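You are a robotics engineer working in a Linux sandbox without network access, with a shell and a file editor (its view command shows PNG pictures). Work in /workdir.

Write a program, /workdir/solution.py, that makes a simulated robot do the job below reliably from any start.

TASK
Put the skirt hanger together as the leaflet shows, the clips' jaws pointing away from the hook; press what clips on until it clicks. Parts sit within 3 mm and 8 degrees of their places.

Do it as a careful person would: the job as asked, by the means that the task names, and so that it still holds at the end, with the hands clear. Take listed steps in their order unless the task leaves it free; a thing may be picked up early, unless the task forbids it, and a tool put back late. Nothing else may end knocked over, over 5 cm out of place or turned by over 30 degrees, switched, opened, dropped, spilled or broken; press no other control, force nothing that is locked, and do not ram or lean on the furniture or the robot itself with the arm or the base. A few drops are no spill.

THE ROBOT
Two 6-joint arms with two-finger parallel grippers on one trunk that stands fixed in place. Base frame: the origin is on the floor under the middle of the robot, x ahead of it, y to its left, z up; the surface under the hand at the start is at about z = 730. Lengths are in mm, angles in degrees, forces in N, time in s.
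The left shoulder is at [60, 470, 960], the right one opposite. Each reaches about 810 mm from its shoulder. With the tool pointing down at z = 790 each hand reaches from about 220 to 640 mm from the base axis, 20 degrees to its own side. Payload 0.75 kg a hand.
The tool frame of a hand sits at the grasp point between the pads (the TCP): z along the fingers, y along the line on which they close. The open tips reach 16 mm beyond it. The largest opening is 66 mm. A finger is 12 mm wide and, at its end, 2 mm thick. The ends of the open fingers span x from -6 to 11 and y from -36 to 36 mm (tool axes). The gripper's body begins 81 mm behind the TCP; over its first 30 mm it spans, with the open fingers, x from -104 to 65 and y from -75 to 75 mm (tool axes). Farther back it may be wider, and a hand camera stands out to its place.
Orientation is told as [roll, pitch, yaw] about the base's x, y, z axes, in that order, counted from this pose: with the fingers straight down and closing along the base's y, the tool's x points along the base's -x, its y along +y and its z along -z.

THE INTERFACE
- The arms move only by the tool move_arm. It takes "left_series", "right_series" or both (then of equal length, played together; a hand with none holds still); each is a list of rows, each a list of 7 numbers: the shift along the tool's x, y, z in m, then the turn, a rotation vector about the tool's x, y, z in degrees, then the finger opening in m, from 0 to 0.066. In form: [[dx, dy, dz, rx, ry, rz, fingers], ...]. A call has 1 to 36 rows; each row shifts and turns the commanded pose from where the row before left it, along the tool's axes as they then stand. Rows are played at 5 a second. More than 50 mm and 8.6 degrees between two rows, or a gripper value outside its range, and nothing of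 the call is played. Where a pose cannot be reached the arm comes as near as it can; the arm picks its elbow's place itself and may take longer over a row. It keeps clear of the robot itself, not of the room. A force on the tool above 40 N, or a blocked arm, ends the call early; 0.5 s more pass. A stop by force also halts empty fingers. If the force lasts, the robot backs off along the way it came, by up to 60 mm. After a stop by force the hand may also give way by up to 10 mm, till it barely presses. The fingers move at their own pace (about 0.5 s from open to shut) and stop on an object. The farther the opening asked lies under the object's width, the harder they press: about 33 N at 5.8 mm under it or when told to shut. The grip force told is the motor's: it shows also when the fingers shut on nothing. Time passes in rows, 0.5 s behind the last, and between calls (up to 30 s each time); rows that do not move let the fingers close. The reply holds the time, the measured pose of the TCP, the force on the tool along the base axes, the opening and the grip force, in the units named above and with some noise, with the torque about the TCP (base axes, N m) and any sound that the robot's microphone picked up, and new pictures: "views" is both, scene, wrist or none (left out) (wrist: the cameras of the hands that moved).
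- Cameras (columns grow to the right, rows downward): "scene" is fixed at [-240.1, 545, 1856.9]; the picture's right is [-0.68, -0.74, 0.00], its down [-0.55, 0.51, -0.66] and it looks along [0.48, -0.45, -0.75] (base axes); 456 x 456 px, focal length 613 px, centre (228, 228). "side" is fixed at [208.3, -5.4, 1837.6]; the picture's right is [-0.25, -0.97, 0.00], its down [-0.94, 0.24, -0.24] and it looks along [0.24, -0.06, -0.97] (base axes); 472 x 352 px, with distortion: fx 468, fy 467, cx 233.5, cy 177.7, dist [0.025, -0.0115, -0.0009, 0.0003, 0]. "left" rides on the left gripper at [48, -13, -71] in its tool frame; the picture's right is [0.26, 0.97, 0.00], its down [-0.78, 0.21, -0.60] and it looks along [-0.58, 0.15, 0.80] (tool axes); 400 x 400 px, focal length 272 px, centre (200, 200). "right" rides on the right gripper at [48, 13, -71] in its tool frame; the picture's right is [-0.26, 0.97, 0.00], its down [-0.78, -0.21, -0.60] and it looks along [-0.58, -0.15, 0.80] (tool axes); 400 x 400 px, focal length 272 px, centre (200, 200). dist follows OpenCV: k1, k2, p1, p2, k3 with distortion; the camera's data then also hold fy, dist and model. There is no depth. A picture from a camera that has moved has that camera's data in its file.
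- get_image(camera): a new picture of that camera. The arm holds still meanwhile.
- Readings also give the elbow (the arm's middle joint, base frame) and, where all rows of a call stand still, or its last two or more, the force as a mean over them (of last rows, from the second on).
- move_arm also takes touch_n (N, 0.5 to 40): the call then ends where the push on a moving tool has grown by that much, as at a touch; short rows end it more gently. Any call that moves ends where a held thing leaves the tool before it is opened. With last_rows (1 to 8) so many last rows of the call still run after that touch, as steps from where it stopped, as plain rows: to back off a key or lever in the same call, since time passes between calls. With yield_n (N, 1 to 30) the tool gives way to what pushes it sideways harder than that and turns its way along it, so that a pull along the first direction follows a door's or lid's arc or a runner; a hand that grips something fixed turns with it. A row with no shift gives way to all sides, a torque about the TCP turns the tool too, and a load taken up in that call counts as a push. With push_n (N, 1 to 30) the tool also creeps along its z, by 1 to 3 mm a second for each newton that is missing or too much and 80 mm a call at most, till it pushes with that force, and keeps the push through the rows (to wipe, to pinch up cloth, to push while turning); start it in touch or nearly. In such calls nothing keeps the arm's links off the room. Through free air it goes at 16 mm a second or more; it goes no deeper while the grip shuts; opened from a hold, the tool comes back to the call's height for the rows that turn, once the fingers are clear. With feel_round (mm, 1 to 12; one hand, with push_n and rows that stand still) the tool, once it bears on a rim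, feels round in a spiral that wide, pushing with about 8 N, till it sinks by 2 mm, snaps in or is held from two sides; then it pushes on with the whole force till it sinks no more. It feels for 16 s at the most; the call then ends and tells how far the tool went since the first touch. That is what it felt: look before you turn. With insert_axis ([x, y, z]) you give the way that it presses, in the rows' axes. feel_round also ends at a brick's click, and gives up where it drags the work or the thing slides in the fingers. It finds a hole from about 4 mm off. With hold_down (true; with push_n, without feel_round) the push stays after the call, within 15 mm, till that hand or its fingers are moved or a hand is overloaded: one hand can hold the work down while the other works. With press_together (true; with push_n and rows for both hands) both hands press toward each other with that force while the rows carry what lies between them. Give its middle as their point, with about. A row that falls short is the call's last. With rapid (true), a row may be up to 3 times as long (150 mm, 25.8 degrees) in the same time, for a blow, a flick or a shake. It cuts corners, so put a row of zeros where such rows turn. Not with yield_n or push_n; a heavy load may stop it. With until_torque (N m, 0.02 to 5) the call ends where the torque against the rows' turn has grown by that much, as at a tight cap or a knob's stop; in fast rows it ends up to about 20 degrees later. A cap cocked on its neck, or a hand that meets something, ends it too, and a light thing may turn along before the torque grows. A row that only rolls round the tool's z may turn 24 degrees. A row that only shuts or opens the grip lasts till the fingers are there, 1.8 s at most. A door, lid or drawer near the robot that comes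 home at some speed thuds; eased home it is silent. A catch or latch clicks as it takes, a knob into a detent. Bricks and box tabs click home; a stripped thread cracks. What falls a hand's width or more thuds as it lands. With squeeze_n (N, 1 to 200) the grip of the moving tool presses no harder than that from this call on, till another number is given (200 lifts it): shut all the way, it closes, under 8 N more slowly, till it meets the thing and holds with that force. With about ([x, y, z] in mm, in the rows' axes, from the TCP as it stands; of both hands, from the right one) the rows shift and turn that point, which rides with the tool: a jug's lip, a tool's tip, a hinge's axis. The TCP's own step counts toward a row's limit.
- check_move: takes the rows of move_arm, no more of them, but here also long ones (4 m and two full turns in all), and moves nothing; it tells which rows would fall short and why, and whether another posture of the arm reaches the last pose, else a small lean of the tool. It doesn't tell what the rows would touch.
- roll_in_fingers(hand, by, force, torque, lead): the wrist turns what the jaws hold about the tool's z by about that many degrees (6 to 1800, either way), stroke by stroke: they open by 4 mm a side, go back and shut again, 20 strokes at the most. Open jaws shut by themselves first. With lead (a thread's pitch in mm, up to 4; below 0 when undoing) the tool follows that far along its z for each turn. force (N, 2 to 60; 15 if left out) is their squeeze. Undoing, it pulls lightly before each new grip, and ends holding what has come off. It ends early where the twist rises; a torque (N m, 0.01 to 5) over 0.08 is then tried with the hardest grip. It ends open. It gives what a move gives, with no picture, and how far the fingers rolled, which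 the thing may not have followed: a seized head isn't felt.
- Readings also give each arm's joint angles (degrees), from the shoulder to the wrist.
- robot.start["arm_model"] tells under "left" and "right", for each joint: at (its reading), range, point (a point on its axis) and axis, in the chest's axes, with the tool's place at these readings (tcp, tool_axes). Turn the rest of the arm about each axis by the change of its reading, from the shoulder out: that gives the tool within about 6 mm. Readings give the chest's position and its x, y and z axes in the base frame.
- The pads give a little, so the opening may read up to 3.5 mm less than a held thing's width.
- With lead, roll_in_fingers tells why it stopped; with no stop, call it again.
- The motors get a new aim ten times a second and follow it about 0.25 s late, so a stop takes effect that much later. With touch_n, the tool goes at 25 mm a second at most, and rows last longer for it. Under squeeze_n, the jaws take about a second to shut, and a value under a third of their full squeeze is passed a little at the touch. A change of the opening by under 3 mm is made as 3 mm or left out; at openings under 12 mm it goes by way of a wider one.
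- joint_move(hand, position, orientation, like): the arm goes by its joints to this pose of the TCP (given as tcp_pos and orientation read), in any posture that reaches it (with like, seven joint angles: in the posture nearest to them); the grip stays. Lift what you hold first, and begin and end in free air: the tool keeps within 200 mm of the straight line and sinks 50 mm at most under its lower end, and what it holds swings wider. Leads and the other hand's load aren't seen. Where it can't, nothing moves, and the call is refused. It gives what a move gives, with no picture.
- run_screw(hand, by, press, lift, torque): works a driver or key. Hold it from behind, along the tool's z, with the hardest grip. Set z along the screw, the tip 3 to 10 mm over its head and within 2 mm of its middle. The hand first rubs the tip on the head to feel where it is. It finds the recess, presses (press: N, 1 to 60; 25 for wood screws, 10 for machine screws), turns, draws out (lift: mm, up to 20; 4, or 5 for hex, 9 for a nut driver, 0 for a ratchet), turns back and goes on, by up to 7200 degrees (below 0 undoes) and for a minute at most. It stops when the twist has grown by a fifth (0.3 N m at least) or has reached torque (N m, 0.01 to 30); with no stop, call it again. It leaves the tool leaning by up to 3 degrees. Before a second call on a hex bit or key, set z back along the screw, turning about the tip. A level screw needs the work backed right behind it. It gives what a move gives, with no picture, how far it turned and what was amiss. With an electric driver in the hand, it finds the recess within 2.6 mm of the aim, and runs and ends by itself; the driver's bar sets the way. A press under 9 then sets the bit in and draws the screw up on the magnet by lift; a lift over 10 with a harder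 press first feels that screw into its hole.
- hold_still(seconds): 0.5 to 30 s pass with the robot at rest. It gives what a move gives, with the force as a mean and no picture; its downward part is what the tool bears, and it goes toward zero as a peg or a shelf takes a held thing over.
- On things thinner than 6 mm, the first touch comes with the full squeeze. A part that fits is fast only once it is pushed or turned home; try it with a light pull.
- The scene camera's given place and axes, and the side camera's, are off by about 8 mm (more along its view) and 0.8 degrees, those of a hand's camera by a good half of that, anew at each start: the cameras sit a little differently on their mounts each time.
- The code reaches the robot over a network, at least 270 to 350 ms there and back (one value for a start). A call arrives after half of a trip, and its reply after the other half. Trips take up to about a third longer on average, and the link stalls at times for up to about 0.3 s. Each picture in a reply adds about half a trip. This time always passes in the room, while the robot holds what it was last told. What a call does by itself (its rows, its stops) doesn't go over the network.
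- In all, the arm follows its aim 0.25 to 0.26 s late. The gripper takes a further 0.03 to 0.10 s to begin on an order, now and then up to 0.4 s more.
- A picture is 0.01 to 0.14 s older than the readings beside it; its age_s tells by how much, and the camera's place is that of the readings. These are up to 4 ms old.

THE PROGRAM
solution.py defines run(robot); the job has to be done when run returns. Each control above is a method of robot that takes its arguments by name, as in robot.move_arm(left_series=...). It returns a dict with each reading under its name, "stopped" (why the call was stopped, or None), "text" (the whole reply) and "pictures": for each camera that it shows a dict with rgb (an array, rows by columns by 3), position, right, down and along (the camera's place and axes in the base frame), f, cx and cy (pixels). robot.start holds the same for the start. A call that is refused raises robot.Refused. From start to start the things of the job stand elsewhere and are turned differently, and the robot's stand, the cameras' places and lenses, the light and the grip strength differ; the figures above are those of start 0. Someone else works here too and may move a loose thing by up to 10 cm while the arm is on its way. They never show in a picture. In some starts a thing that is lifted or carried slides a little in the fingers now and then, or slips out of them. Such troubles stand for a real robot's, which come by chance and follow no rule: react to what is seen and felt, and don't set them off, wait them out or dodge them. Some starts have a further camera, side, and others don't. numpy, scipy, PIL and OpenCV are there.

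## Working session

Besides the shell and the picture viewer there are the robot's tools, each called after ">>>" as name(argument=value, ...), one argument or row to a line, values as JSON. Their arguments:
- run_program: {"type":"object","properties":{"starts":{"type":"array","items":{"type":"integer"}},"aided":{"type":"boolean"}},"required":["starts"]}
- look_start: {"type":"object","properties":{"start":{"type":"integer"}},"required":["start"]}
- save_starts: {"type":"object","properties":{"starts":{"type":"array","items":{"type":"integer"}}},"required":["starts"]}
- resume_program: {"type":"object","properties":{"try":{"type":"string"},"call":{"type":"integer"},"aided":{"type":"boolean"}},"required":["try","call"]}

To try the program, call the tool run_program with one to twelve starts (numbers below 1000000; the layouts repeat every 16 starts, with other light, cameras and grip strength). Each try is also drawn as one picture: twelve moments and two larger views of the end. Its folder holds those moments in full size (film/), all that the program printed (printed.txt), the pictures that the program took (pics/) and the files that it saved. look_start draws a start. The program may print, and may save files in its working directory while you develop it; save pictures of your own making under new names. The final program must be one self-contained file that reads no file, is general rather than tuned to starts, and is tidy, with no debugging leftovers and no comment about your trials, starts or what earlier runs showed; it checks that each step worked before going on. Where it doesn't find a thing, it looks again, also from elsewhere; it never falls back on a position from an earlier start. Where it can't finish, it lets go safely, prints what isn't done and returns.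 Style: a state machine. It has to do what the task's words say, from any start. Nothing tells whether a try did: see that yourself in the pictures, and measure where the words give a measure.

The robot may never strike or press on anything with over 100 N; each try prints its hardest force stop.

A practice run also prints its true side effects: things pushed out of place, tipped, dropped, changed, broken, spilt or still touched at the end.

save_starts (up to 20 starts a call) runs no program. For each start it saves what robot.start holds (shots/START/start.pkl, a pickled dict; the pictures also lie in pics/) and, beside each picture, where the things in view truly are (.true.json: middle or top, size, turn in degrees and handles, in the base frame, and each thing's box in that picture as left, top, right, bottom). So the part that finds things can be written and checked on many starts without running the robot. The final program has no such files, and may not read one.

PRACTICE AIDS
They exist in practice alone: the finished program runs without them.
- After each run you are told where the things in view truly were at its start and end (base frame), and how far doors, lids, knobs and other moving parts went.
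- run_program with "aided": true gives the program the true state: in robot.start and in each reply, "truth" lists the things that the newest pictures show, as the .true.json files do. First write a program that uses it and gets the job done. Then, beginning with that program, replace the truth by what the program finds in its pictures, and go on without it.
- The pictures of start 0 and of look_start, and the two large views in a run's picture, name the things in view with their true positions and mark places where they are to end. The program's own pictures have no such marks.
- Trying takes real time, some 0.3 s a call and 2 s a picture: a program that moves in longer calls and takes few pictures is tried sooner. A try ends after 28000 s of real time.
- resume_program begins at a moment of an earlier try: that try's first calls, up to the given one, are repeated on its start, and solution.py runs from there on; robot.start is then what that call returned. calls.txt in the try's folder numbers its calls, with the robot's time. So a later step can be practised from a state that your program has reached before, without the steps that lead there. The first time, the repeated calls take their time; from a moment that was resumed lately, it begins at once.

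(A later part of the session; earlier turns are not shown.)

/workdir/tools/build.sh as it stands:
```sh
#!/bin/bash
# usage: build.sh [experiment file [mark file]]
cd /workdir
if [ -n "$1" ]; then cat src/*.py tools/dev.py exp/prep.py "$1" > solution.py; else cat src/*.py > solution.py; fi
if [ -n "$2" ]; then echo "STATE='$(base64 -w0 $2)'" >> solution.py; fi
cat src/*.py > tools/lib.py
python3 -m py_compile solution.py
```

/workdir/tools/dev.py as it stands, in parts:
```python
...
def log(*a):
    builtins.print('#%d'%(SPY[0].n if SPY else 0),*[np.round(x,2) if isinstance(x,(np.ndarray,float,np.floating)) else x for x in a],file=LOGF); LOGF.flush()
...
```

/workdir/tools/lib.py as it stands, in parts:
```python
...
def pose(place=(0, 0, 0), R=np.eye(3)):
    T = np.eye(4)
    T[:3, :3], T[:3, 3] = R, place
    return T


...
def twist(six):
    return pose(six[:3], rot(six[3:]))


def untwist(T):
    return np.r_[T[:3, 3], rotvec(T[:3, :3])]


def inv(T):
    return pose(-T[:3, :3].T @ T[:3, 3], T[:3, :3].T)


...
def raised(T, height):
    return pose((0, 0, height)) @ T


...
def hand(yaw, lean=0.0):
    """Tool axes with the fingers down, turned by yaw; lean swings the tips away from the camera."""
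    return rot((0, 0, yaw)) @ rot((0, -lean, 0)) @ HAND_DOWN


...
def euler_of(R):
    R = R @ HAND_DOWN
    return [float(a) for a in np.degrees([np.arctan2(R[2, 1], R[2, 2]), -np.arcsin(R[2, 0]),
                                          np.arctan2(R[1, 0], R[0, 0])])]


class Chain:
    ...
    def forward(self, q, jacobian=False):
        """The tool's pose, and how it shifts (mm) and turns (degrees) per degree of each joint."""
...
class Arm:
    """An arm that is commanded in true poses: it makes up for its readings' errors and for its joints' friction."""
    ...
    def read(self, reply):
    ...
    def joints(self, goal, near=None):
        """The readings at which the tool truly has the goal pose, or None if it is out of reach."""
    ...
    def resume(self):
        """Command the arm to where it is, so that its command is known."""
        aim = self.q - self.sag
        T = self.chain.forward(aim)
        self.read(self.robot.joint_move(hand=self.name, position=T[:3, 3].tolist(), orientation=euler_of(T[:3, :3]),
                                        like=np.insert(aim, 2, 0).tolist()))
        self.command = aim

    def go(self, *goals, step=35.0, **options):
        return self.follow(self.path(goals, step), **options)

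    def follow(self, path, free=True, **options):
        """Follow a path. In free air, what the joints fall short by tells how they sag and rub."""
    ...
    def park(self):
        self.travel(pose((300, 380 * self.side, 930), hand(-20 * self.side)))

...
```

```bash
cd /workdir && cat runs/018_start2/out.txt | cut -c1-320
```

```text
#7 sense [ 1  1  1  1 -1 -1] A [-1.25 -1.24 -1.24 -0.97 -1.34 -1.2 ] B [-0.16 -0.06 -0.06 -0.39 -0.35 -0.43] C [-0.02 -0.11 -0.07  0.24 -0.1   0.04] D [-0.01 -0.01 -0.13  0.24 -0.06  0.03] mC [-0.15  0.66  1.32] mD [-0.05  0.86  0.72] lag [ 0.27 -0.49 -0.16  0.06 -0.09 -0.34]
#11 sense [ 1  1  1  1 -1 -1] A [-0.95 -0.5  -1.46 -0.95 -2.15 -0.69] B [-0.1  -0.23 -0.51 -0.26 -0.54 -0.42] C [0.08 0.03 0.35 0.33 0.39 0.09] D [ 0.12  0.07  0.28  0.27 -0.13  0.22] mC [-1.81  0.47 -1.82] mD [-3.01 -0.53 -1.92] lag [ 0.13 -0.64 -0.04 -0.15  0.09 -0.23]
#15 sense [ 1  1  1  1 -1 -1] A [-0.45 -1.54 -0.73 -1.02 -1.48 -1.32] B [-0.18 -0.13 -0.36 -0.33 -0.37 -0.48] C [-0.02  0.08  0.03  0.26 -0.23  0.35] D [ 0.04 -0.08  0.08 -0.01  0.15  0.15] mC [-1.31 -0.49 -0.89] mD [-0.11  0.41  0.31] lag [ 0.21 -0.77  0.07  0.02 -0.35 -0.12]
#20 sense [ 1  1  1  1 -1 -1] A [-1.28 -1.73 -0.78 -0.69 -1.35 -0.31] B [-0.51 -0.31 -0.38 -0.16 -0.34 -0.2 ] C [ 0.05  0.19 -0.02 -0.18  0.01 -0.09] D [ 0.3  -0.09  0.08 -0.18 -0.17 -0.13] mC [-0.17 -0.35 -1.18] mD [-1.77  0.25  0.32] lag [ 0.28 -0.52  0.32  0.25 -0.15 -0.51]
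#24 sense [ 1  1  1  1 -1 -1] A [-0.58 -1.62 -1.35 -1.21 -1.95 -1.58] B [-0.3  -0.23  0.03 -0.49  0.19 -0.46] C [ 0.   -0.13  0.02  0.25 -0.37  0.28] D [ 0.05  0.2   0.06  0.19 -0.23  0.19] mC [-1.15 -0.46  0.79] mD [-1.75 -0.96 -1.51] lag [ 0.05 -0.28 -0.07  0.21 -0.06 -0.53]
#28 sense [ 1  1  1  1 -1 -1] A [-0.92 -1.35 -1.22 -0.82 -1.35 -1.16] B [-0.39 -0.13 -0.27 -0.02 -0.26  0.07] C [-0.07 -0.25  0.45 -0.02  0.35  0.06] D [ 0.11  0.33  0.27 -0.02 -0.55  0.08] mC [-0.44 -1.41  0.03] mD [-3.54 -3.41 -3.07] lag [ 0.22 -0.31 -0.15  0.    0.28 -0.28]
#33 sense [ 1  1  1 -1 -1  1] A [-1.13 -1.12 -1.26 -0.9  -1.49 -1.07] B [-0.25 -0.69  0.62 -0.32  0.01 -0.21] C [ 0.13  0.15  0.4   0.07 -0.08 -0.15] D [ 0.16  0.44 -0.65  0.04 -0.49 -0.15] mC [-2.52 -1.79 -3.54] mD [-0.72  1.21 -1.14] lag [ 0.24 -0.51 -1.08 -0.17  0.17  0.13]
#37 sense [ 1  1  1 -1 -1  1] A [-0.99 -0.86 -1.11 -1.11 -2.11 -1.36] B [-0.05 -0.11 -0.09 -0.2  -0.52 -0.18] C [-0.02 -0.1  -0.01 -0.17 -0.08 -0.11] D [-0.01 -0.1  -0.09 -0.17 -0.15 -0.11] mC [-0.23  0.23  1.  ] mD [-0.23  0.43  1.3 ] lag [ 0.21 -0.94  0.11 -0.32 -0.48  0.13]
#41 sense [ 1  1  1 -1 -1  1] A [-0.62 -1.3  -1.37 -0.84 -1.71 -0.69] B [-0.09 -0.24  0.12  0.05 -0.2   0.02] C [ 0.01 -0.3   0.13 -0.08 -0.08 -0.15] D [ 0.04  0.06  0.2  -0.09  0.22 -0.16] mC [-0.31  0.11  2.29] mD [-0.91  0.01 -1.51] lag [ 0.16 -0.62 -0.18  0.03 -0.26 -0.08]
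#46 sense [-1  1  1 -1 -1  1] A [-1.22 -2.1  -0.83 -0.84 -1.6  -0.7 ] B [-0.09 -0.11  0.05  0.22  0.12  0.05] C [ 0.06 -0.25  0.07 -0.16 -0.16  0.02] D [ 0.11  0.03  0.01 -0.19 -0.03 -0.05] mC [-0.36 -0.08  1.26] mD [-0.26 -0.28 -0.24] lag [-0.36 -0.26 -0.26  0.17  0.19 -0.39]
#50 sense [-1  1  1 -1 -1  1] A [-0.96 -1.96 -0.93 -1.09 -1.83 -1.45] B [-0.08 -0.17 -0.15 -0.09 -0.1  -0.09] C [ 0.16 -0.02  0.07 -0.06 -0.15 -0.11] D [ 0.17  0.14  0.11 -0.13 -0.14 -0.17] mC [-0.78 -0.98 -0.08] mD [-1.58 -1.08 -1.18] lag [-0.26 -0.37 -0.07 -0.08 -0.04 -0.  ]
#54 sense [-1  1  1 -1 -1  1] A [-0.69 -1.87 -0.66 -0.84 -1.71 -0.94] B [-0.06 -0.34  0.11 -0.09 -0.01 -0.21] C [ 0.02 -0.01  0.11 -0.03  0.01 -0.15] D [ 0.04  0.18  0.1  -0.06  0.08 -0.19] mC [-0.78 -0.23 -0.31] mD [-0.98 -0.33 -1.41] lag [-0.33 -0.17 -0.45 -0.04  0.22  0.17]
#54 RMS 0.4 {} [1.1  0.79 1.54 1.65 1.18 1.44] [-0.83 -0.36 -0.1  -1.24 -0.29 -0.78] 122.7
#60 sense [ 1  1  1  1 -1 -1] A [-1.44 -1.62 -0.52 -1.04 -1.21 -1.04] B [ 0.04  0.14 -0.58 -0.46 -0.75 -0.56] C [ 0.07 -0.12  0.14  0.24  0.1   0.15] D [ 0.05 -0.05 -0.06  0.24 -0.03  0.27] mC [-1.09  0.76  0.43] mD [-0.59  1.06  0.73] lag [-0.01 -0.82 -0.1   0.21 -0.22 -0.57]
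#64 sense [ 1  1  1  1 -1 -1] A [-0.86 -0.35 -1.26 -0.95 -1.81 -0.97] B [-0.19 -0.27 -0.3  -0.03 -0.14 -0.32] C [ 0.06 -0.03 -0.18  0.08 -0.14  0.18] D [ 0.08 -0.24  0.21  0.08  0.04  0.26] mC [-0.09  1.02  1.07] mD [-0.99  0.32  1.17] lag [ 0.23 -0.71 -0.   -0.05  0.01 -0.31]
#68 sense [ 1  1  1  1 -1 -1] A [-1.31 -1.46 -0.57 -0.75 -1.57 -0.53] B [-0.17 -0.6  -0.25 -0.05 -0.    0.15] C [ 0.09  0.43 -0.14  0.03 -0.13 -0.08] D [ 0.1   0.16 -0.05 -0.05 -0.38 -0.13] mC [-1.29 -0.06 -3.23] mD [-1.59 -0.66 -1.23] lag [ 0.25 -0.83 -0.19 -0.01  0.13 -0.03]
#73 sense [ 1  1  1  1 -1 -1] A [-0.8  -1.74 -1.06 -0.92 -1.53 -1.03] B [-0.15 -0.31 -0.09  0.02  0.11 -0.04] C [-0.17 -0.03  0.04  0.11 -0.06  0.15] D [-0.01  0.17  0.1   0.07 -0.15  0.06] mC [ 0.43 -0.82  0.08] mD [-1.17 -1.32 -1.52] lag [ 0.35 -0.5  -0.17 -0.16  0.35 -0.14]
#77 sense [ 1  1  1  1 -1 -1] A [-0.81 -1.36 -1.05 -0.86 -1.41 -0.89] B [-0.13 -0.34 -0.16 -0.15 -0.15 -0.08] C [-0.07 -0.03  0.45 -0.14 -0.02 -0.03] D [ 0.06 -0.08  0.3  -0.16 -0.08  0.02] mC [-1.4  -3.03 -1.41] mD [-1.4  -1.73 -0.51] lag [ 0.22 -0.51 -0.51  0.26  0.18 -0.35]
#81 sense [ 1  1  1  1 -1 -1] A [-0.66 -1.9  -1.19 -1.12 -1.84 -1.22] B [-0.25 -0.49 -0.19  0.02 -0.18 -0.14] C [-0.12  0.14  0.17  0.02  0.16  0.34] D [ 0.08  0.05  0.13  0.07 -0.24  0.17] mC [-0.08 -1.29 -1.51] mD [-1.78 -1.09 -0.81] lag [ 0.34 -0.46 -0.19 -0.03  0.31 -0.11]
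#86 sense [ 1  1  1 -1 -1  1] A [-0.87 -1.46 -0.87 -1.06 -1.58 -0.89] B [-0.5  -0.57  0.34 -0.56  0.19 -0.3 ] C [ 0.23 -0.06  0.23  0.39 -0.21  0.14] D [ 0.23  0.05  0.14 -0.05 -0.32  0.03] mC [-1.72 -0.79 -0.46] mD [-3.02 -0.29 -1.26] lag [ 0.17 -0.46 -0.91 -0.15  0.26  0.04]
#90 sense [ 1  1  1 -1 -1  1] A [-1.23 -1.19 -0.65 -1.38 -1.77 -1.52] B [-0.4  -0.48  0.26  0.01 -0.06 -0.12] C [ 0.03 -0.33  0.36  0.06  0.15  0.16] D [ 0.25 -0.01  0.05  0.08 -0.09  0.29] mC [-0.39 -0.33  1.42] mD [-1.99  0.87 -0.08] lag [ 0.34 -0.31 -1.04 -0.    0.3  -0.05]
#94 sense [ 1  1  1 -1 -1  1] A [-1.04 -1.05 -1.09 -0.69 -1.17 -0.85] B [-0.33 -0.85  0.8  -0.28  0.38 -0.08] C [ 0.02  0.    0.16  0.09 -0.37 -0.01] D [ 0.02  0.33 -0.55  0.05  0.07 -0.08] mC [-1.03 -1.86 -0.88] mD [ 1.27  1.94 -0.38] lag [ 0.32 -0.33 -1.37 -0.21  0.29  0.04]
#99 sense [-1  1  1 -1 -1  1] A [-0.63 -2.29 -0.79 -0.57 -1.88 -0.69] B [-0.6  -0.2  -0.47 -0.12 -0.05 -0.29] C [ 0.1   0.24 -0.05 -0.19  0.11 -0.34] D [ 0.12 -0.2   0.13 -0.19 -0.15 -0.26] mC [ 0.09 -0.16 -1.28] mD [-0.81 -0.46  0.82] lag [ 0.01 -0.55 -0.05 -0.31  0.21  0.65]
#103 sense [-1  1  1 -1 -1  1] A [-0.83 -1.46 -1.55 -0.82 -1.68 -0.97] B [-0.55 -0.46 -0.1  -0.39  0.21 -0.54] C [ 0.09 -0.09  0.03  0.15 -0.08  0.12] D [0.13 0.07 0.13 0.12 0.08 0.16] mC [-0.07 -0.94  0.43] mD [-0.67 -1.24 -0.87] lag [ 0.07 -0.01 -0.41 -0.23  0.3   0.45]
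#107 sense [-1  1  1 -1 -1  1] A [-1.48 -1.68 -1.2  -1.   -1.62 -0.57] B [-0.38 -0.31 -0.33 -0.28 -0.5  -0.33] C [-0.02 -0.04  0.06  0.16  0.   -0.06] D [-0.   -0.03  0.07 -0.16  0.06 -0.02] mC [-0.29 -0.3   0.03] mD [-0.29  0.3  -0.07] lag [-0.06 -0.2  -0.06 -0.13 -0.3   0.35]
#107 RMS 0.2 {} [0.88 1.24 1.32 1.48 1.08 0.9 ] [-0.58 -0.65 -0.44 -1.09 -0.19 -0.33] 269.9
#113 sense [ 1  1  1  1 -1 -1] A [-0.98 -1.55 -0.38 -0.63 -0.91 -0.81] B [-0.22 -0.39  0.98 -0.38  0.22 -0.27] C [-0.07  0.13  0.53  0.22 -0.32  0.07] D [0.   0.03 0.09 0.24 0.2  0.32] mC [-3.21 -3.46 -3.54] mD [-0.51  0.54 -0.64] lag [ 0.35  0.01 -2.17 -0.13  0.73 -0.14]
#117 sense [ 1  1  1  1 -1 -1] A [-0.68 -1.38 -1.12 -0.96 -1.49 -0.87] B [-0.39 -0.29  0.71 -0.08  0.35 -0.04] C [-0.03  0.09  0.75 -0.02 -0.08  0.02] D [-0.02  0.1   0.03  0.19 -0.29  0.22] mC [-3.16 -4.08 -4.17] mD [-1.26 -0.88 -0.97] lag [ 0.45 -0.05 -2.12 -0.19  1.1   0.04]
#121 sense [ 1  1  1  1 -1 -1] A [-1.1  -1.12 -1.17 -0.86 -1.5  -0.79] B [-0.32 -0.02  0.25 -0.38 -0.15 -0.26] C [-0.17 -0.02  0.27  0.27 -0.09  0.1 ] D [0.05 0.11 0.24 0.07 0.56 0.08] mC [-0.7  -1.9  -1.08] mD [-0.4   0.6  -2.08] lag [ 0.56 -0.27 -1.14 -0.18  0.6  -0.08]
#126 sense [ 1  1  1  1 -1 -1] A [-0.77 -1.5  -1.28 -1.12 -1.52 -0.82] B [-0.5  -0.15 -0.21  0.09 -0.29  0.36] C [-0.07  0.24 -0.12 -0.02 -0.37  0.05] D [ 0.12  0.05 -0.01  0.12 -0.02  0.17] mC [-0.33 -1.25 -1.22] mD [-0.93  0.55 -0.32] lag [ 0.66 -0.39 -0.53 -0.32  0.3   0.41]
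#130 sense [ 1  1  1  1 -1 -1] A [-0.82 -1.35 -1.61 -1.11 -2.35 -1.35] B [-0.33 -0.05 -0.02 -0.14  0.13  0.03] C [-0.12  0.2  -0.1   0.48 -0.29  0.56] D [ 0.07 -0.19 -0.05 -0.12 -0.17 -0.05] mC [-0.84 -0.46 -0.96] mD [0.06 0.34 1.44] lag [ 0.52 -0.49 -0.63 -0.55  0.59  0.49]
#134 sense [ 1  1  1  1 -1 -1] A [-1.32 -1.68 -0.38 -0.57 -0.97 -0.78] B [-0.6   0.01  0.17  0.09  0.26  0.47] C [-0.03 -0.05  0.15  0.    0.09  0.13] D [ 0.05 -0.02  0.12  0.02 -0.05  0.07] mC [-0.19 -0.59 -0.18] mD [-0.89 -0.49 -0.28] lag [ 0.81 -0.28 -1.19 -0.36  1.25  0.5 ]
#139 sense [ 1  1  1 -1 -1  1] A [-0.79 -1.65  0.09 -1.21 -0.91 -0.96] B [-0.37 -0.38  1.68  0.    0.45  0.02] C [-0.04  0.13  0.71  0.03 -0.32 -0.01] D [ 0.07  0.16 -0.35 -0.05 -0.34  0.01] mC [-2.53 -4.85 -4.93] mD [-0.43  0.65  0.17] lag [ 0.74  0.75 -3.8  -0.21  1.61  0.09]
#143 sense [ 1  1  1 -1 -1  1] A [-0.94 -2.25  1.57 -0.68 -0.73 -1.14] B [-0.47 -0.49  1.7  -0.18  0.61 -0.08] C [ 0.06  0.21  0.31  0.16 -0.48  0.21] D [ 0.08 -0.02  0.13  0.17  0.06  0.18] mC [-2.13 -3.3  -3.66] mD [-0.43 -0.2  -0.36] lag [ 0.76  0.96 -4.21 -0.2   1.82  0.  ]
#147 sense [ 1  1  1 -1 -1  1] A [-0.94 -1.64 -0.14 -1.13 -1.88 -1.01] B [-0.25 -0.37  0.98  0.21 -0.04  0.34] C [ 0.   -0.09  0.95  0.19  0.07  0.32] D [ 0.12 -0.09  0.23 -0.2   0.26 -0.05] mC [-2.22 -4.23 -3.82] mD [-1.62  0.97 -0.32] lag [ 0.6   1.19 -4.31  0.18  1.64 -0.53]
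#152 sense [-1  1  1 -1 -1  1] A [-0.21 -1.14 -1.46 -0.86 -2.4  -1.73] B [-0.18 -0.04 -0.56  0.24 -0.32 -0.43] C [ 0.08  0.04 -0.13 -0.19 -0.17  0.08] D [ 0.01 -0.15  0.18 -0.09  0.25  0.22] mC [ 0.3  -0.01  0.22] mD [-0.1   0.09  0.32] lag [ 1.09  0.24 -0.94 -0.24  0.33  1.39]
#156 sense [-1  1  1 -1 -1  1] A [-0.97 -1.49 -2.71 -0.97 -2.25 -1.23] B [-0.36  0.08 -0.34  0.09  0.03 -0.07] C [-0.09  0.   -0.05  0.12 -0.16 -0.11] D [ 0.25 -0.01 -0.12 -0.19 -0.21 -0.1 ] mC [-0.27  0.25  0.15] mD [ 0.43 -1.05  0.45] lag [ 0.71  0.12 -1.04 -0.1   0.61  1.28]
#160 sense [-1  1  1 -1 -1  1] A [-1.09 -1.62 -1.59 -0.86 -1.37 -1.15] B [-0.39  0.15  0.09  0.    0.25 -0.01] C [-0.09  0.02  0.1   0.03  0.22 -0.09] D [ 0.05 -0.04  0.12  0.09 -0.14  0.02] mC [-0.14  0.43 -0.44] mD [-1.14 -0.77 -0.14] lag [ 0.66  0.02 -1.51 -0.27  1.28  1.25]
#160 RMS 0.4 {'yield_n': 30} [1.77 2.69 2.68 0.82 0.66 0.84] [-1.28 -1.95 -1.97 -0.6   0.03 -0.23] 396.0
#167 sense [ 1  1  1  1 -1 -1] A [-0.48 -1.13 -1.36 -1.33 -1.09 -1.05] B [-0.04 -0.73  1.7  -0.15  0.82 -0.94] C [ 0.04 -0.3   1.39 -0.11  0.38  0.  ] D [ 0.02  0.58 -1.04  0.08 -0.38  0.01] mC [-4.2  -4.77 -3.64] mD [ 1.8   2.73 -0.44] lag [ 0.37  1.23 -4.54 -0.14  2.46  0.08]
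#172 sense [ 1  1  1  1 -1 -1] A [-0.78 -2.32  0.2  -0.54 -0.53 -1.18] B [-0.32 -0.52  2.36 -0.15  0.62 -0.66] C [-0.08  0.11  0.08  0.35 -0.23  0.45] D [ 0.16 -0.11 -0.23  0.02 -0.62  0.05] mC [-1.32 -0.95 -1.3 ] mD [-1.42  0.65  2.  ] lag [ 0.74  0.8  -4.11 -0.67  2.02  0.67]
#176 sense [ 1  1  1  1 -1 -1] A [-1.07 -1.27 -0.49 -0.71 -1.87 -0.75] B [-0.41 -0.43  1.29  0.03  0.43 -0.18] C [-0.05 -0.19  1.01 -0.01 -0.39 -0.16] D [0.02 0.02 0.1  0.16 0.27 0.36] mC [-4.29 -5.48 -2.84] mD [-0.29  0.62 -0.64] lag [ 0.84  0.99 -4.24 -0.54  1.6   0.57]
#181 sense [ 1  1  1  1 -1 -1] A [-0.8  -1.73 -1.68 -0.7  -1.63 -0.86] B [-0.36 -0.31  0.36  0.    0.05 -0.34] C [ 0.07 -0.26  0.38 -0.04 -0.24 -0.4 ] D [ 0.1   0.12  0.29 -0.07  0.19  0.15] mC [-2.05 -1.99  0.37] mD [-1.55 -1.09 -1.83] lag [ 0.69  0.99 -2.85 -0.52  1.21  0.31]
#185 sense [ 1  1  1  1 -1 -1] A [-1.21 -2.4  -0.86 -0.93 -2.34 -0.23] B [-0.38 -0.41  0.39  0.45 -0.27  0.1 ] C [ 0.17 -0.12  0.44 -0.04 -0.04 -0.4 ] D [ 0.22 -0.08  0.33 -0.13 -0.18 -0.32] mC [-2.68 -1.69 -0.75] mD [-2.68 -1.49 -0.65] lag [ 0.67  1.12 -2.98 -0.96  0.96  0.88]
#189 sense [ 1  1  1  1 -1 -1] A [-0.7  -1.59 -0.9  -0.67 -1.62 -1.17] B [ 0.01 -0.41  0.43  0.03 -0.13 -0.59] C [ 0.07 -0.35  0.45  0.    0.1  -0.17] D [0.07 0.07 0.43 0.07 0.08 0.18] mC [-1.55 -1.23  0.74] mD [-2.45 -2.03 -1.96] lag [ 0.34  1.36 -3.05 -0.62  1.26  0.37]
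#195 sense [ 1  1  1 -1 -1  1] A [-0.65 -2.59  1.63 -0.86 -0.16 -0.1 ] B [-0.16  0.03  1.86 -0.12 -0.11  0.14] C [-0.06  0.87 -0.92 -0.19 -1.18 -0.06] D [ 0.16  0.68 -0.7  -0.18 -0.36 -0.03] mC [-0.65 -1.62 -4.26] mD [-1.35  1.68 -3.26] lag [ 0.45  1.28 -3.87 -0.68  1.08  0.09]
#199 sense [ 1  1  1 -1 -1  1] A [-0.8  -0.71 -0.53 -1.45 -2.55 -1.25] B [-0.16  0.78  0.05 -0.47 -0.77  0.11] C [ 0.06  0.74 -0.32 -0.01 -0.51 -0.08] D [ 0.1   0.47 -0.2  -0.02  0.33  0.13] mC [-1.64 -1.51 -5.74] mD [-0.44  1.39 -3.44] lag [ 0.31  0.54 -3.05 -0.96  0.62  0.19]
#203 sense [ 1  1  1 -1 -1  1] A [-0.87 -0.85 -3.08 -1.35 -2.7  -1.1 ] B [-0.03  0.64 -0.02 -0.14 -0.29 -0.01] C [-0.03  0.63 -0.08 -0.26 -0.19 -0.07] D [ 0.02  0.36 -0.19 -0.17 -0.16 -0.03] mC [-1.62 -1.54 -5.97] mD [-0.92 -0.15 -2.67] lag [ 0.27  0.68 -3.03 -1.02  0.93  0.32]
#208 sense [-1  1  1 -1 -1  1] A [-0.07  0.33 -1.9  -1.14 -2.35 -1.68] B [-0.16  0.81 -0.6  -0.69 -0.52 -1.26] C [-0.14  0.63  0.16  0.33  0.34  0.19] D [-0.06  0.17  0.09  0.07 -0.47  0.22] mC [-1.88 -0.3  -4.4 ] mD [-2.78 -0.4  -1.3 ] lag [ 0.53 -0.36 -1.3  -0.99  0.26  1.48]
#213 sense [-1  1  1 -1 -1  1] A [-1.23 -1.65 -1.5  -0.77 -2.63 -1.35] B [-0.25  1.22 -0.34 -0.66 -0.16 -1.16] C [ 0.13  0.93 -0.35  0.05 -0.25 -0.19] D [ 0.07  0.07 -0.02  0.51  0.09  0.83] mC [-0.77 -1.06 -4.38] mD [ 0.53 -1.46 -0.38] lag [ 0.64 -1.07 -0.8  -1.21 -0.22  1.99]
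#218 sense [-1  1  1 -1 -1  1] A [-0.78 -1.62 -2.22 -0.92 -1.27 -0.88] B [-0.84  0.8  -0.14  0.29 -0.4   0.36] C [-0.09  0.7  -0.1  -0.1  -0.21  0.01] D [ 0.02  0.18  0.14 -0.07  0.13  0.02] mC [-2.15  0.36 -3.87] mD [-1.15 -0.24 -1.57] lag [-0.14 -0.43 -1.05 -0.42 -0.32  0.26]
#218 RMS 0.1 {} [2.35 2.43 3.7  1.66 1.38 1.96] [-2.07 -1.82 -3.   -1.06  0.02 -1.34] 653.3
```

```bash
cd /workdir && cat > exp/e13.py <<'E'
def body(robot):
    R=Arm(robot,'right'); R.resume()
    R.go(pose((380,-90,820),hand(-90)))
    def mv(rows,**kw):
        R.read(robot.move_arm(right_series=[list(map(float,r))+[0.066] for r in rows],**kw)); return R.measured
    for tag,row in (('rz',[0,0,0,0,0,.07]),('rx',[0,0,0,.07,0,0]),('z',[0,0,.0003,0,0,0]),('x',[.0003,0,0,0,0,0])):
        T0=mv([np.array(row)*k for k in (10,10,10,5,3,2,0)]); q0=R.q
        E=[];Q=[]
        for k in range(30):
            T=mv([row]); E.append(untwist(inv(T0)@T)); Q.append(R.q-q0)
        log(tag); log(np.array(E).T); log(np.array(Q).T)
E
tools/build.sh exp/e13.py
```

```text
(no output)
```

>>> run_program(
  starts=[2],
)

```text
start 2: the program ran to its end; ended at 144 s after 126 calls; force stops 0; side effects: none; picture: runs/019_start2/film.png
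truly, at the start (base frame, mm): hanger frame middle [418.0, -64.0, 741.0], turned -132.0 degrees; clip bar middle [450.0, 180.0, 748.0], turned 0.0 degrees; clip bar middle [450.0, 223.0, 748.0], turned 0.0 degrees; clip bar middle [450.0, 266.0, 748.0], turned 0.0 degrees; side strip middle [450.0, 310.0, 747.0], turned -90.0 degrees; side strip middle [450.0, 356.0, 747.0], turned -90.0 degrees; skirt clip middle [335.0, -321.0, 745.0], turned -86.0 degrees; skirt clip middle [335.0, -394.0, 745.0], turned -95.0 degrees; skirt clip middle [335.0, -470.0, 745.0], turned -88.0 degrees; skirt clip middle [413.0, -321.0, 745.0], turned -86.0 degrees; skirt clip middle [408.0, -394.0, 745.0], turned -27.0 degrees; skirt clip middle [413.0, -470.0, 745.0], turned -88.0 degrees; hanger hook middle [534.0, -340.0, 746.0], turned -90.0 degrees; head plate middle [472.0, -455.0, 739.0], turned -90.0 degrees; size marker middle [523.0, -455.0, 743.0], turned -90.0 degrees; corner cap middle [563.0, -462.0, 742.0], turned -109.0 degrees
truly, at the end (base frame, mm): hanger frame middle [369.0, -43.0, 741.0], turned -132.0 degrees; clip bar middle [450.0, 180.0, 748.0], turned 0.0 degrees; clip bar middle [450.0, 223.0, 748.0], turned 0.0 degrees; clip bar middle [450.0, 266.0, 748.0], turned 0.0 degrees; side strip middle [450.0, 310.0, 747.0], turned -90.0 degrees; side strip middle [450.0, 356.0, 747.0], turned -90.0 degrees; skirt clip middle [335.0, -321.0, 745.0], turned -86.0 degrees; skirt clip middle [335.0, -394.0, 745.0], turned -95.0 degrees; skirt clip middle [335.0, -470.0, 745.0], turned -88.0 degrees; skirt clip middle [413.0, -321.0, 745.0], turned -86.0 degrees; skirt clip middle [408.0, -394.0, 745.0], turned -27.0 degrees; skirt clip middle [413.0, -470.0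, 745.0], turned -88.0 degrees; hanger hook middle [534.0, -340.0, 746.0], turned -90.0 degrees; head plate middle [472.0, -455.0, 739.0], turned -90.0 degrees; size marker middle [523.0, -455.0, 743.0], turned -90.0 degrees; corner cap middle [563.0, -462.0, 742.0], turned -109.0 degrees
```

```bash
cd /workdir && cat runs/019_start2/out.txt | cut -c1-320
```

```text
#33 rz
#33 [[ 0.2   0.41  0.7   0.81  1.53  1.74  1.84  1.94  0.9   1.1   1.3   1.3   1.6   1.7   1.9   2.01  2.62  2.82  2.82  3.24  2.62  2.61  2.61  2.19  2.29  2.29  2.81  3.02  3.01  3.01]
 [ 0.09  0.18  0.07  0.16  0.63  0.72  0.82  0.81  0.06  0.05  0.14  0.04  0.03  0.12  0.11  0.21  0.48  0.57  0.57  0.85  0.38  0.28  0.18 -0.1  -0.11 -0.11  0.17  0.36  0.26  0.26]
 [-0.1  -0.21 -0.21 -0.31 -0.02  0.08  0.08  0.08 -0.31 -0.41 -0.41 -0.51 -0.42 -0.52 -0.52 -0.62 -0.63 -0.53 -0.43 -0.24 -0.33 -0.33 -0.33 -0.32 -0.32 -0.42 -0.33 -0.33 -0.23 -0.23]
 [-0.1  -0.1  -0.1  -0.1  -0.2  -0.2  -0.2  -0.2   0.01  0.01  0.01  0.01  0.01  0.01  0.01  0.01 -0.09 -0.19 -0.19 -0.19 -0.09 -0.09 -0.09  0.01  0.01  0.01 -0.09 -0.09 -0.09 -0.09]
 [-0.   -0.    0.1   0.1   0.2   0.3   0.3   0.3   0.    0.    0.    0.    0.    0.    0.1   0.1   0.2   0.3   0.3   0.4   0.21  0.21  0.21  0.11  0.11  0.11  0.21  0.31  0.31  0.31]
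 [ 0.    0.   -0.   -0.    0.3   0.3   0.3   0.3   0.8   0.8   0.8   0.8   0.8   0.8   0.8   0.8   1.1   1.1   1.1   1.1   1.4   1.4   1.4   1.4   1.4   1.4   1.6   1.6   1.6   1.7 ]]
#33 [[ 0.04  0.04  0.05  0.05  0.06  0.05  0.04  0.05  0.05  0.07  0.08  0.08  0.11  0.1   0.1   0.09  0.12  0.13  0.13  0.11  0.13  0.14  0.15  0.13  0.14  0.14  0.16  0.13  0.14  0.14]
 [-0.01  0.02 -0.    0.02  0.11  0.11  0.13  0.15  0.11  0.12  0.16  0.14  0.19  0.21  0.18  0.2   0.23  0.19  0.2   0.26  0.24  0.23  0.22  0.22  0.23  0.22  0.25  0.25  0.25  0.25]
 [-0.01 -0.08 -0.04 -0.09 -0.21 -0.18 -0.23 -0.26 -0.26 -0.32 -0.39 -0.37 -0.45 -0.5  -0.45 -0.5  -0.56 -0.47 -0.46 -0.53 -0.53 -0.51 -0.49 -0.48 -0.51 -0.51 -0.54 -0.54 -0.51 -0.51]
 [-0.09 -0.09 -0.02 -0.02 -0.04  0.03  0.03  0.03  0.01  0.01  0.01  0.01  0.01  0.01  0.08  0.08  0.06  0.03  0.03  0.1   0.06  0.06  0.06  0.09  0.09  0.09  0.06  0.13  0.13  0.13]
 [-0.05  0.   -0.1  -0.06 -0.18 -0.28 -0.26 -0.25  0.16  0.2   0.23  0.23  0.26  0.29  0.19  0.23  0.11 -0.08 -0.09 -0.17  0.06  0.05  0.04  0.18  0.19  0.21  0.07 -0.01 -0.04 -0.04]
 [ 0.08  0.09  0.06  0.06  0.38  0.33  0.33  0.34  0.85  0.86  0.87  0.88  0.9   0.9   0.86  0.86  1.19  1.22  1.22  1.16  1.5   1.51  1.52  1.49  1.5   1.5   1.73  1.67  1.68  1.78]]
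#64 rx
#64 [[ 0.11  0.13  0.35  0.36  1.12  2.12  2.03  1.6   1.61  1.61  1.6   1.16  1.05  1.05  1.16  1.07  1.18  0.69  0.7   0.68  0.31  0.26  0.27  0.38  0.39  0.5   0.31 -0.36 -0.25 -0.13]
 [ 0.19  0.39  0.66  0.76  0.29  1.52  1.54  1.27  1.37  1.37  1.27  0.7   0.61  0.61  0.7   0.81  0.91  1.15  1.25 -0.26  0.17  0.78  0.88  0.97  1.17  1.26  1.45  0.54  0.65  0.83]
 [-0.11 -0.12 -0.24 -0.24 -0.43 -0.3  -0.2  -0.18 -0.19 -0.09 -0.18 -0.15 -0.14 -0.14 -0.25 -0.15  0.04 -0.07 -0.07 -0.2  -0.21 -0.14 -0.15 -0.15 -0.16 -0.17 -0.58  0.18  0.47  0.36]
 [-0.   -0.   -0.   -0.    0.6   0.3   0.3   0.4   0.4   0.4   0.4   0.9   1.    1.    1.    1.    1.    1.    1.    1.5   1.6   1.5   1.5   1.5   1.5   1.5   1.5   2.1   2.2   2.2 ]
 [ 0.1   0.1   0.1   0.1   0.11  0.41  0.41  0.31  0.31  0.31  0.31  0.41  0.31  0.31  0.31  0.31  0.31  0.31  0.41  0.39  0.3   0.4   0.4   0.4   0.4   0.4   0.4   0.42  0.31  0.32]
 [-0.01 -0.01 -0.01 -0.01  0.19  0.18  0.18  0.18  0.18  0.18  0.18  0.08  0.08  0.08  0.08  0.08  0.08  0.08  0.08 -0.13 -0.02 -0.03 -0.03 -0.03 -0.03 -0.03 -0.03  0.27  0.18  0.28]]
#64 [[-0.03 -0.05 -0.06 -0.07 -0.17 -0.19 -0.2  -0.21 -0.22 -0.22 -0.21 -0.37 -0.38 -0.38 -0.38 -0.4  -0.4  -0.45 -0.48 -0.5  -0.58 -0.63 -0.64 -0.64 -0.65 -0.66 -0.69 -0.84 -0.85 -0.86]
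 [-0.02 -0.    0.05  0.06  0.34  0.36  0.36  0.36  0.37  0.38  0.36  0.38  0.44  0.44  0.46  0.47  0.51  0.46  0.42  0.44  0.52  0.5   0.51  0.53  0.56  0.58  0.54  0.64  0.79  0.81]
 [ 0.02 -0.02 -0.14 -0.17 -0.7  -0.72 -0.69 -0.68 -0.71 -0.7  -0.68 -0.7  -0.82 -0.82 -0.87 -0.86 -0.9  -0.82 -0.75 -0.81 -0.95 -0.89 -0.91 -0.96 -1.01 -1.06 -1.06 -1.05 -1.27 -1.33]
 [ 0.06  0.06  0.06  0.06  0.59  0.52  0.52  0.55  0.54  0.55  0.55  1.04  1.06  1.06  1.06  1.06  1.06  1.05  1.12  1.54  1.56  1.54  1.54  1.54  1.54  1.54  1.53  2.06  2.07  2.08]
 [-0.08 -0.06  0.01  0.02  0.64  0.22  0.19  0.33  0.34  0.32  0.33  0.56  0.75  0.75  0.79  0.77  0.77  0.75  0.63  0.99  1.19  1.02  1.03  1.05  1.07  1.1   1.15  1.41  1.62  1.65]
 [-0.07 -0.08 -0.09 -0.1  -0.21 -0.22 -0.23 -0.25 -0.26 -0.26 -0.25 -0.72 -0.73 -0.73 -0.73 -0.74 -0.74 -0.8  -0.87 -1.26 -1.23 -1.28 -1.29 -1.29 -1.3  -1.3  -1.33 -1.41 -1.51 -1.42]]
#95 z
#95 [[-0.71 -0.51 -0.19 -0.07 -0.18 -0.28 -0.2  -0.7  -0.8  -0.8  -0.9  -0.71 -0.39 -0.6  -0.61 -0.07  0.02 -0.2  -0.31 -0.59 -0.38 -0.58 -0.38 -0.07 -0.17 -0.7  -0.8  -0.92 -0.93 -0.93]
 [ 0.02  0.11  0.3   0.49  0.43  0.45  0.26  0.36  0.39  0.39  0.41  0.3   0.52  0.46  0.37  0.84  0.65  0.49  0.42  0.67  0.76  0.81  0.79  1.04  0.97  0.75  0.78  0.6   0.52  0.53]
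 [ 1.91  2.    2.18  2.27  2.57  2.77  2.99  3.68  3.88  3.98  4.08  4.19  4.67  4.98  5.09  5.25  5.47  5.78  5.99  6.27  6.46  6.76  6.76  7.74  7.95  8.47  8.67 10.08 10.29 10.39]
 [ 0.1   0.1   0.    0.    0.    0.    0.1   0.1   0.1   0.1   0.1   0.1   0.1   0.1   0.1   0.    0.    0.    0.    0.1   0.    0.    0.    0.    0.    0.    0.    0.1   0.1   0.1 ]
 [-0.1  -0.1   0.    0.    0.    0.   -0.   -0.1  -0.1  -0.1  -0.1  -0.1  -0.1  -0.1  -0.1   0.1   0.    0.    0.   -0.    0.    0.    0.    0.1   0.    0.    0.   -0.1  -0.1  -0.2 ]
 [ 0.01  0.01  0.    0.    0.    0.    0.    0.01  0.01  0.01  0.01  0.01  0.01  0.01  0.01 -0.01  0.    0.    0.    0.    0.    0.    0.   -0.01  0.    0.    0.    0.01  0.01  0.02]]
#95 [[-0.04 -0.04 -0.02 -0.03 -0.03 -0.04 -0.05 -0.06 -0.07 -0.07 -0.08 -0.05 -0.05 -0.05 -0.04 -0.06 -0.02 -0.01 -0.01 -0.08 -0.05 -0.06 -0.05 -0.06 -0.04 -0.05 -0.06 -0.05 -0.04 -0.02]
 [ 0.16  0.2   0.2   0.24  0.25  0.25  0.3   0.35  0.36  0.37  0.37  0.39  0.51  0.5   0.49  0.5   0.56  0.54  0.53  0.59  0.6   0.61  0.63  0.75  0.79  0.74  0.74  0.93  0.93  0.99]
 [ 0.12  0.05  0.1   0.03  0.09  0.12  0.07  0.13  0.16  0.16  0.19  0.17  0.06  0.14  0.17  0.19  0.12  0.23  0.28  0.25  0.25  0.31  0.26  0.26  0.22  0.43  0.46  0.42  0.45  0.36]
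 [ 0.03  0.03  0.01  0.01  0.01  0.01  0.1   0.03  0.03  0.03  0.03  0.03  0.04  0.04  0.04  0.09  0.02  0.03  0.03  0.11  0.03  0.03  0.03  0.1   0.03  0.04  0.04  0.06  0.07 -0.  ]
 [-0.13 -0.11 -0.29 -0.27 -0.33 -0.37 -0.31 -0.34 -0.37 -0.39 -0.41 -0.41 -0.42 -0.49 -0.51 -0.76 -0.68 -0.76 -0.81 -0.77 -0.85 -0.91 -0.89 -1.08 -1.   -1.16 -1.2  -1.2  -1.24 -1.13]
 [-0.06 -0.06 -0.05 -0.05 -0.06 -0.07 -0.11 -0.1  -0.11 -0.11 -0.12 -0.1  -0.09 -0.1  -0.1  -0.16 -0.07 -0.08 -0.08 -0.19 -0.12 -0.13 -0.12 -0.18 -0.12 -0.15 -0.16 -0.16 -0.15 -0.09]]
#126 x
#126 [[ 1.45  1.64  1.85  1.95  1.67  1.87  2.8   3.11  3.92  4.12  4.32  4.19  4.5   4.6   4.79  5.5   5.7   5.81  6.4   6.6   7.35  7.43  7.63  7.83  7.9   8.1   8.81  9.66  9.76 10.38]
 [-0.72 -0.74 -0.66 -0.68 -0.48 -0.49 -0.07 -0.    0.06  0.04  0.01 -0.28 -0.22 -0.23 -0.34 -0.18 -0.2  -0.11 -0.21 -0.24  0.28  0.07  0.05  0.02 -0.27 -0.29 -0.18 -0.94 -0.92 -0.67]
 [ 0.05 -0.05 -0.06 -0.16  0.73  0.73  0.69  0.58  0.87  0.87  0.77  0.8   0.59  0.59  0.6   0.88  0.78  0.77  1.28  1.18  0.93  0.85  0.85  0.75  0.87  0.87  0.46  0.72  1.02  0.99]
 [ 0.    0.    0.    0.    0.1   0.    0.    0.    0.1   0.    0.    0.1   0.1   0.1   0.1   0.1   0.1   0.1   0.1   0.1   0.1   0.1   0.1   0.1   0.1   0.1   0.1   0.1   0.1   0.1 ]
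 [ 0.    0.    0.    0.    0.    0.    0.    0.01  0.01  0.01  0.01 -0.09 -0.09 -0.1  -0.09 -0.09  0.01  0.01 -0.09  0.01  0.01 -0.09 -0.09 -0.09 -0.09 -0.09 -0.09 -0.09 -0.09  0.01]
 [ 0.    0.    0.    0.    0.    0.    0.    0.1   0.1   0.1   0.1   0.11  0.11  0.01  0.11  0.11  0.1   0.1   0.11  0.1   0.1   0.11  0.11  0.11  0.11  0.11  0.11  0.11  0.11  0.1 ]]
#126 [[ 0.16  0.17  0.18  0.19  0.13  0.17  0.19  0.21  0.22  0.27  0.28  0.29  0.31  0.31  0.34  0.37  0.36  0.36  0.43  0.42  0.42  0.47  0.48  0.5   0.53  0.55  0.58  0.7   0.71  0.7 ]
 [ 0.14  0.16  0.2   0.2   0.3   0.29  0.48  0.52  0.71  0.7   0.72  0.76  0.8   0.82  0.83  0.98  0.95  0.97  1.15  1.12  1.27  1.3   1.33  1.35  1.34  1.37  1.46  1.52  1.57  1.64]
 [-0.27 -0.33 -0.4  -0.43 -0.43 -0.41 -0.77 -0.87 -1.19 -1.17 -1.23 -1.3  -1.42 -1.45 -1.48 -1.71 -1.67 -1.72 -1.96 -1.91 -2.26 -2.34 -2.4  -2.46 -2.41 -2.47 -2.73 -2.81 -2.83 -2.97]
 [ 0.01  0.01  0.    0.    0.09  0.01  0.    0.01  0.09  0.01  0.01  0.03  0.03  0.02  0.03  0.03  0.09  0.09  0.03  0.09  0.09  0.02  0.02  0.02  0.03  0.03  0.02  0.03  0.03  0.09]
 [ 0.12  0.16  0.2   0.22  0.18  0.11  0.29  0.34  0.51  0.44  0.48  0.65  0.73  0.75  0.76  0.84  0.75  0.77  0.91  0.82  1.01  1.14  1.16  1.2   1.17  1.19  1.36  1.37  1.35  1.34]
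 [ 0.17  0.18  0.19  0.2   0.1   0.18  0.21  0.33  0.32  0.4   0.41  0.42  0.44  0.36  0.48  0.51  0.47  0.47  0.58  0.54  0.55  0.64  0.65  0.67  0.7   0.72  0.76  0.88  0.89  0.85]]
```

```bash
cd /workdir && cat > exp/e14.py <<'E'
def jm(A,aim):
    T=A.chain.forward(aim); t=A.reply['time']
    A.read(A.robot.joint_move(hand=A.name,position=T[:3,3].tolist(),orientation=euler_of(T[:3,:3]),like=np.insert(aim,2,0).tolist())); A.command=aim
    return A.reply['time']-t
def approach(A,goal):
    end=A.joints(goal); fall=end-A.joints(raised(goal,10),end); sense=np.where(fall<0,-1,1)
    A.follow([end-0.5*fall-0.9*sense])
    eA=(A.q-end)*sense
    t=jm(A,end-0.2*fall-0.3*sense-A.sag+sense*A.slack)
    eB=(A.q-end+0.2*fall)*sense; lagB=A.command-A.q
    jm(A,end+lagB)
    eC=(A.q-end)*sense; mC=(A.tool-goal)[:3,3]; lagC=A.command-A.q
    g2=raised(goal,-3); e2=A.joints(g2)
    jm(A,e2+lagC)
    eD=(A.q-e2)*sense; mD=(A.tool-g2)[:3,3]
    log(t,'B',eB,'C',eC,'D',eD,'mC',mC,'mD',mD,'lag',lagC)
    return np.r_[mC,mD]
def body(robot):
    R=Arm(robot,'right'); R.resume(); Arm(robot,'left').park()
    rnd=np.random.default_rng(0)
    out=[]
    for base in (pose((400,-90,790),hand(-90)),pose((300,-170,790),hand(0)),pose((400,-20,790),hand(0,10)),pose((400,-400,790),hand(90))):
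        R.go(raised(base,30))
        for k in range(3):
            out.append(approach(R,twist(np.r_[rnd.normal(size=3)*2,0,0,0])@base))
    log('RMS',np.sqrt(np.mean(np.square(out),0)),np.mean(out,0),R.reply['time'])
    R.go(pose((380,-90,820),hand(-90)))
    for step in (np.array([0,0,0,0,0,.07]),np.array([0,.04,0,0,-.04,0])):
        Q=[];q0=R.q
        for k in range(20): jm(R,R.command+step); Q.append(R.q-q0)
        log(np.array(Q).T)
E
tools/build.sh exp/e14.py
```

```text
(no output)
```

>>> run_program(
  starts=[2],
)

```text
start 2: the program ran to its end; ended at 132 s after 96 calls; force stops 0; side effects: none; picture: runs/020_start2/film.png
truly, at the start (base frame, mm): hanger frame middle [418.0, -64.0, 741.0], turned -132.0 degrees; clip bar middle [450.0, 180.0, 748.0], turned 0.0 degrees; clip bar middle [450.0, 223.0, 748.0], turned 0.0 degrees; clip bar middle [450.0, 266.0, 748.0], turned 0.0 degrees; side strip middle [450.0, 310.0, 747.0], turned -90.0 degrees; side strip middle [450.0, 356.0, 747.0], turned -90.0 degrees; skirt clip middle [335.0, -321.0, 745.0], turned -86.0 degrees; skirt clip middle [335.0, -394.0, 745.0], turned -95.0 degrees; skirt clip middle [335.0, -470.0, 745.0], turned -88.0 degrees; skirt clip middle [413.0, -321.0, 745.0], turned -86.0 degrees; skirt clip middle [408.0, -394.0, 745.0], turned -27.0 degrees; skirt clip middle [413.0, -470.0, 745.0], turned -88.0 degrees; hanger hook middle [534.0, -340.0, 746.0], turned -90.0 degrees; head plate middle [472.0, -455.0, 739.0], turned -90.0 degrees; size marker middle [523.0, -455.0, 743.0], turned -90.0 degrees; corner cap middle [563.0, -462.0, 742.0], turned -109.0 degrees
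truly, at the end (base frame, mm): hanger frame middle [418.0, -64.0, 741.0], turned -132.0 degrees; clip bar middle [450.0, 180.0, 748.0], turned 0.0 degrees; clip bar middle [450.0, 223.0, 748.0], turned 0.0 degrees; clip bar middle [450.0, 266.0, 748.0], turned 0.0 degrees; side strip middle [450.0, 310.0, 747.0], turned -90.0 degrees; side strip middle [450.0, 356.0, 747.0], turned -90.0 degrees; skirt clip middle [335.0, -321.0, 745.0], turned -86.0 degrees; skirt clip middle [335.0, -394.0, 745.0], turned -95.0 degrees; skirt clip middle [335.0, -470.0, 745.0], turned -88.0 degrees; skirt clip middle [413.0, -321.0, 745.0], turned -86.0 degrees; skirt clip middle [408.0, -394.0, 745.0], turned -27.0 degrees; skirt clip middle [413.0, -470.0, 745.0], turned -88.0 degrees; hanger hook middle [534.0, -340.0, 746.0], turned -90.0 degrees; head plate middle [472.0, -455.0, 739.0], turned -90.0 degrees; size marker middle [523.0, -455.0, 743.0], turned -90.0 degrees; corner cap middle [563.0, -462.0, 742.0], turned -109.0 degrees
```

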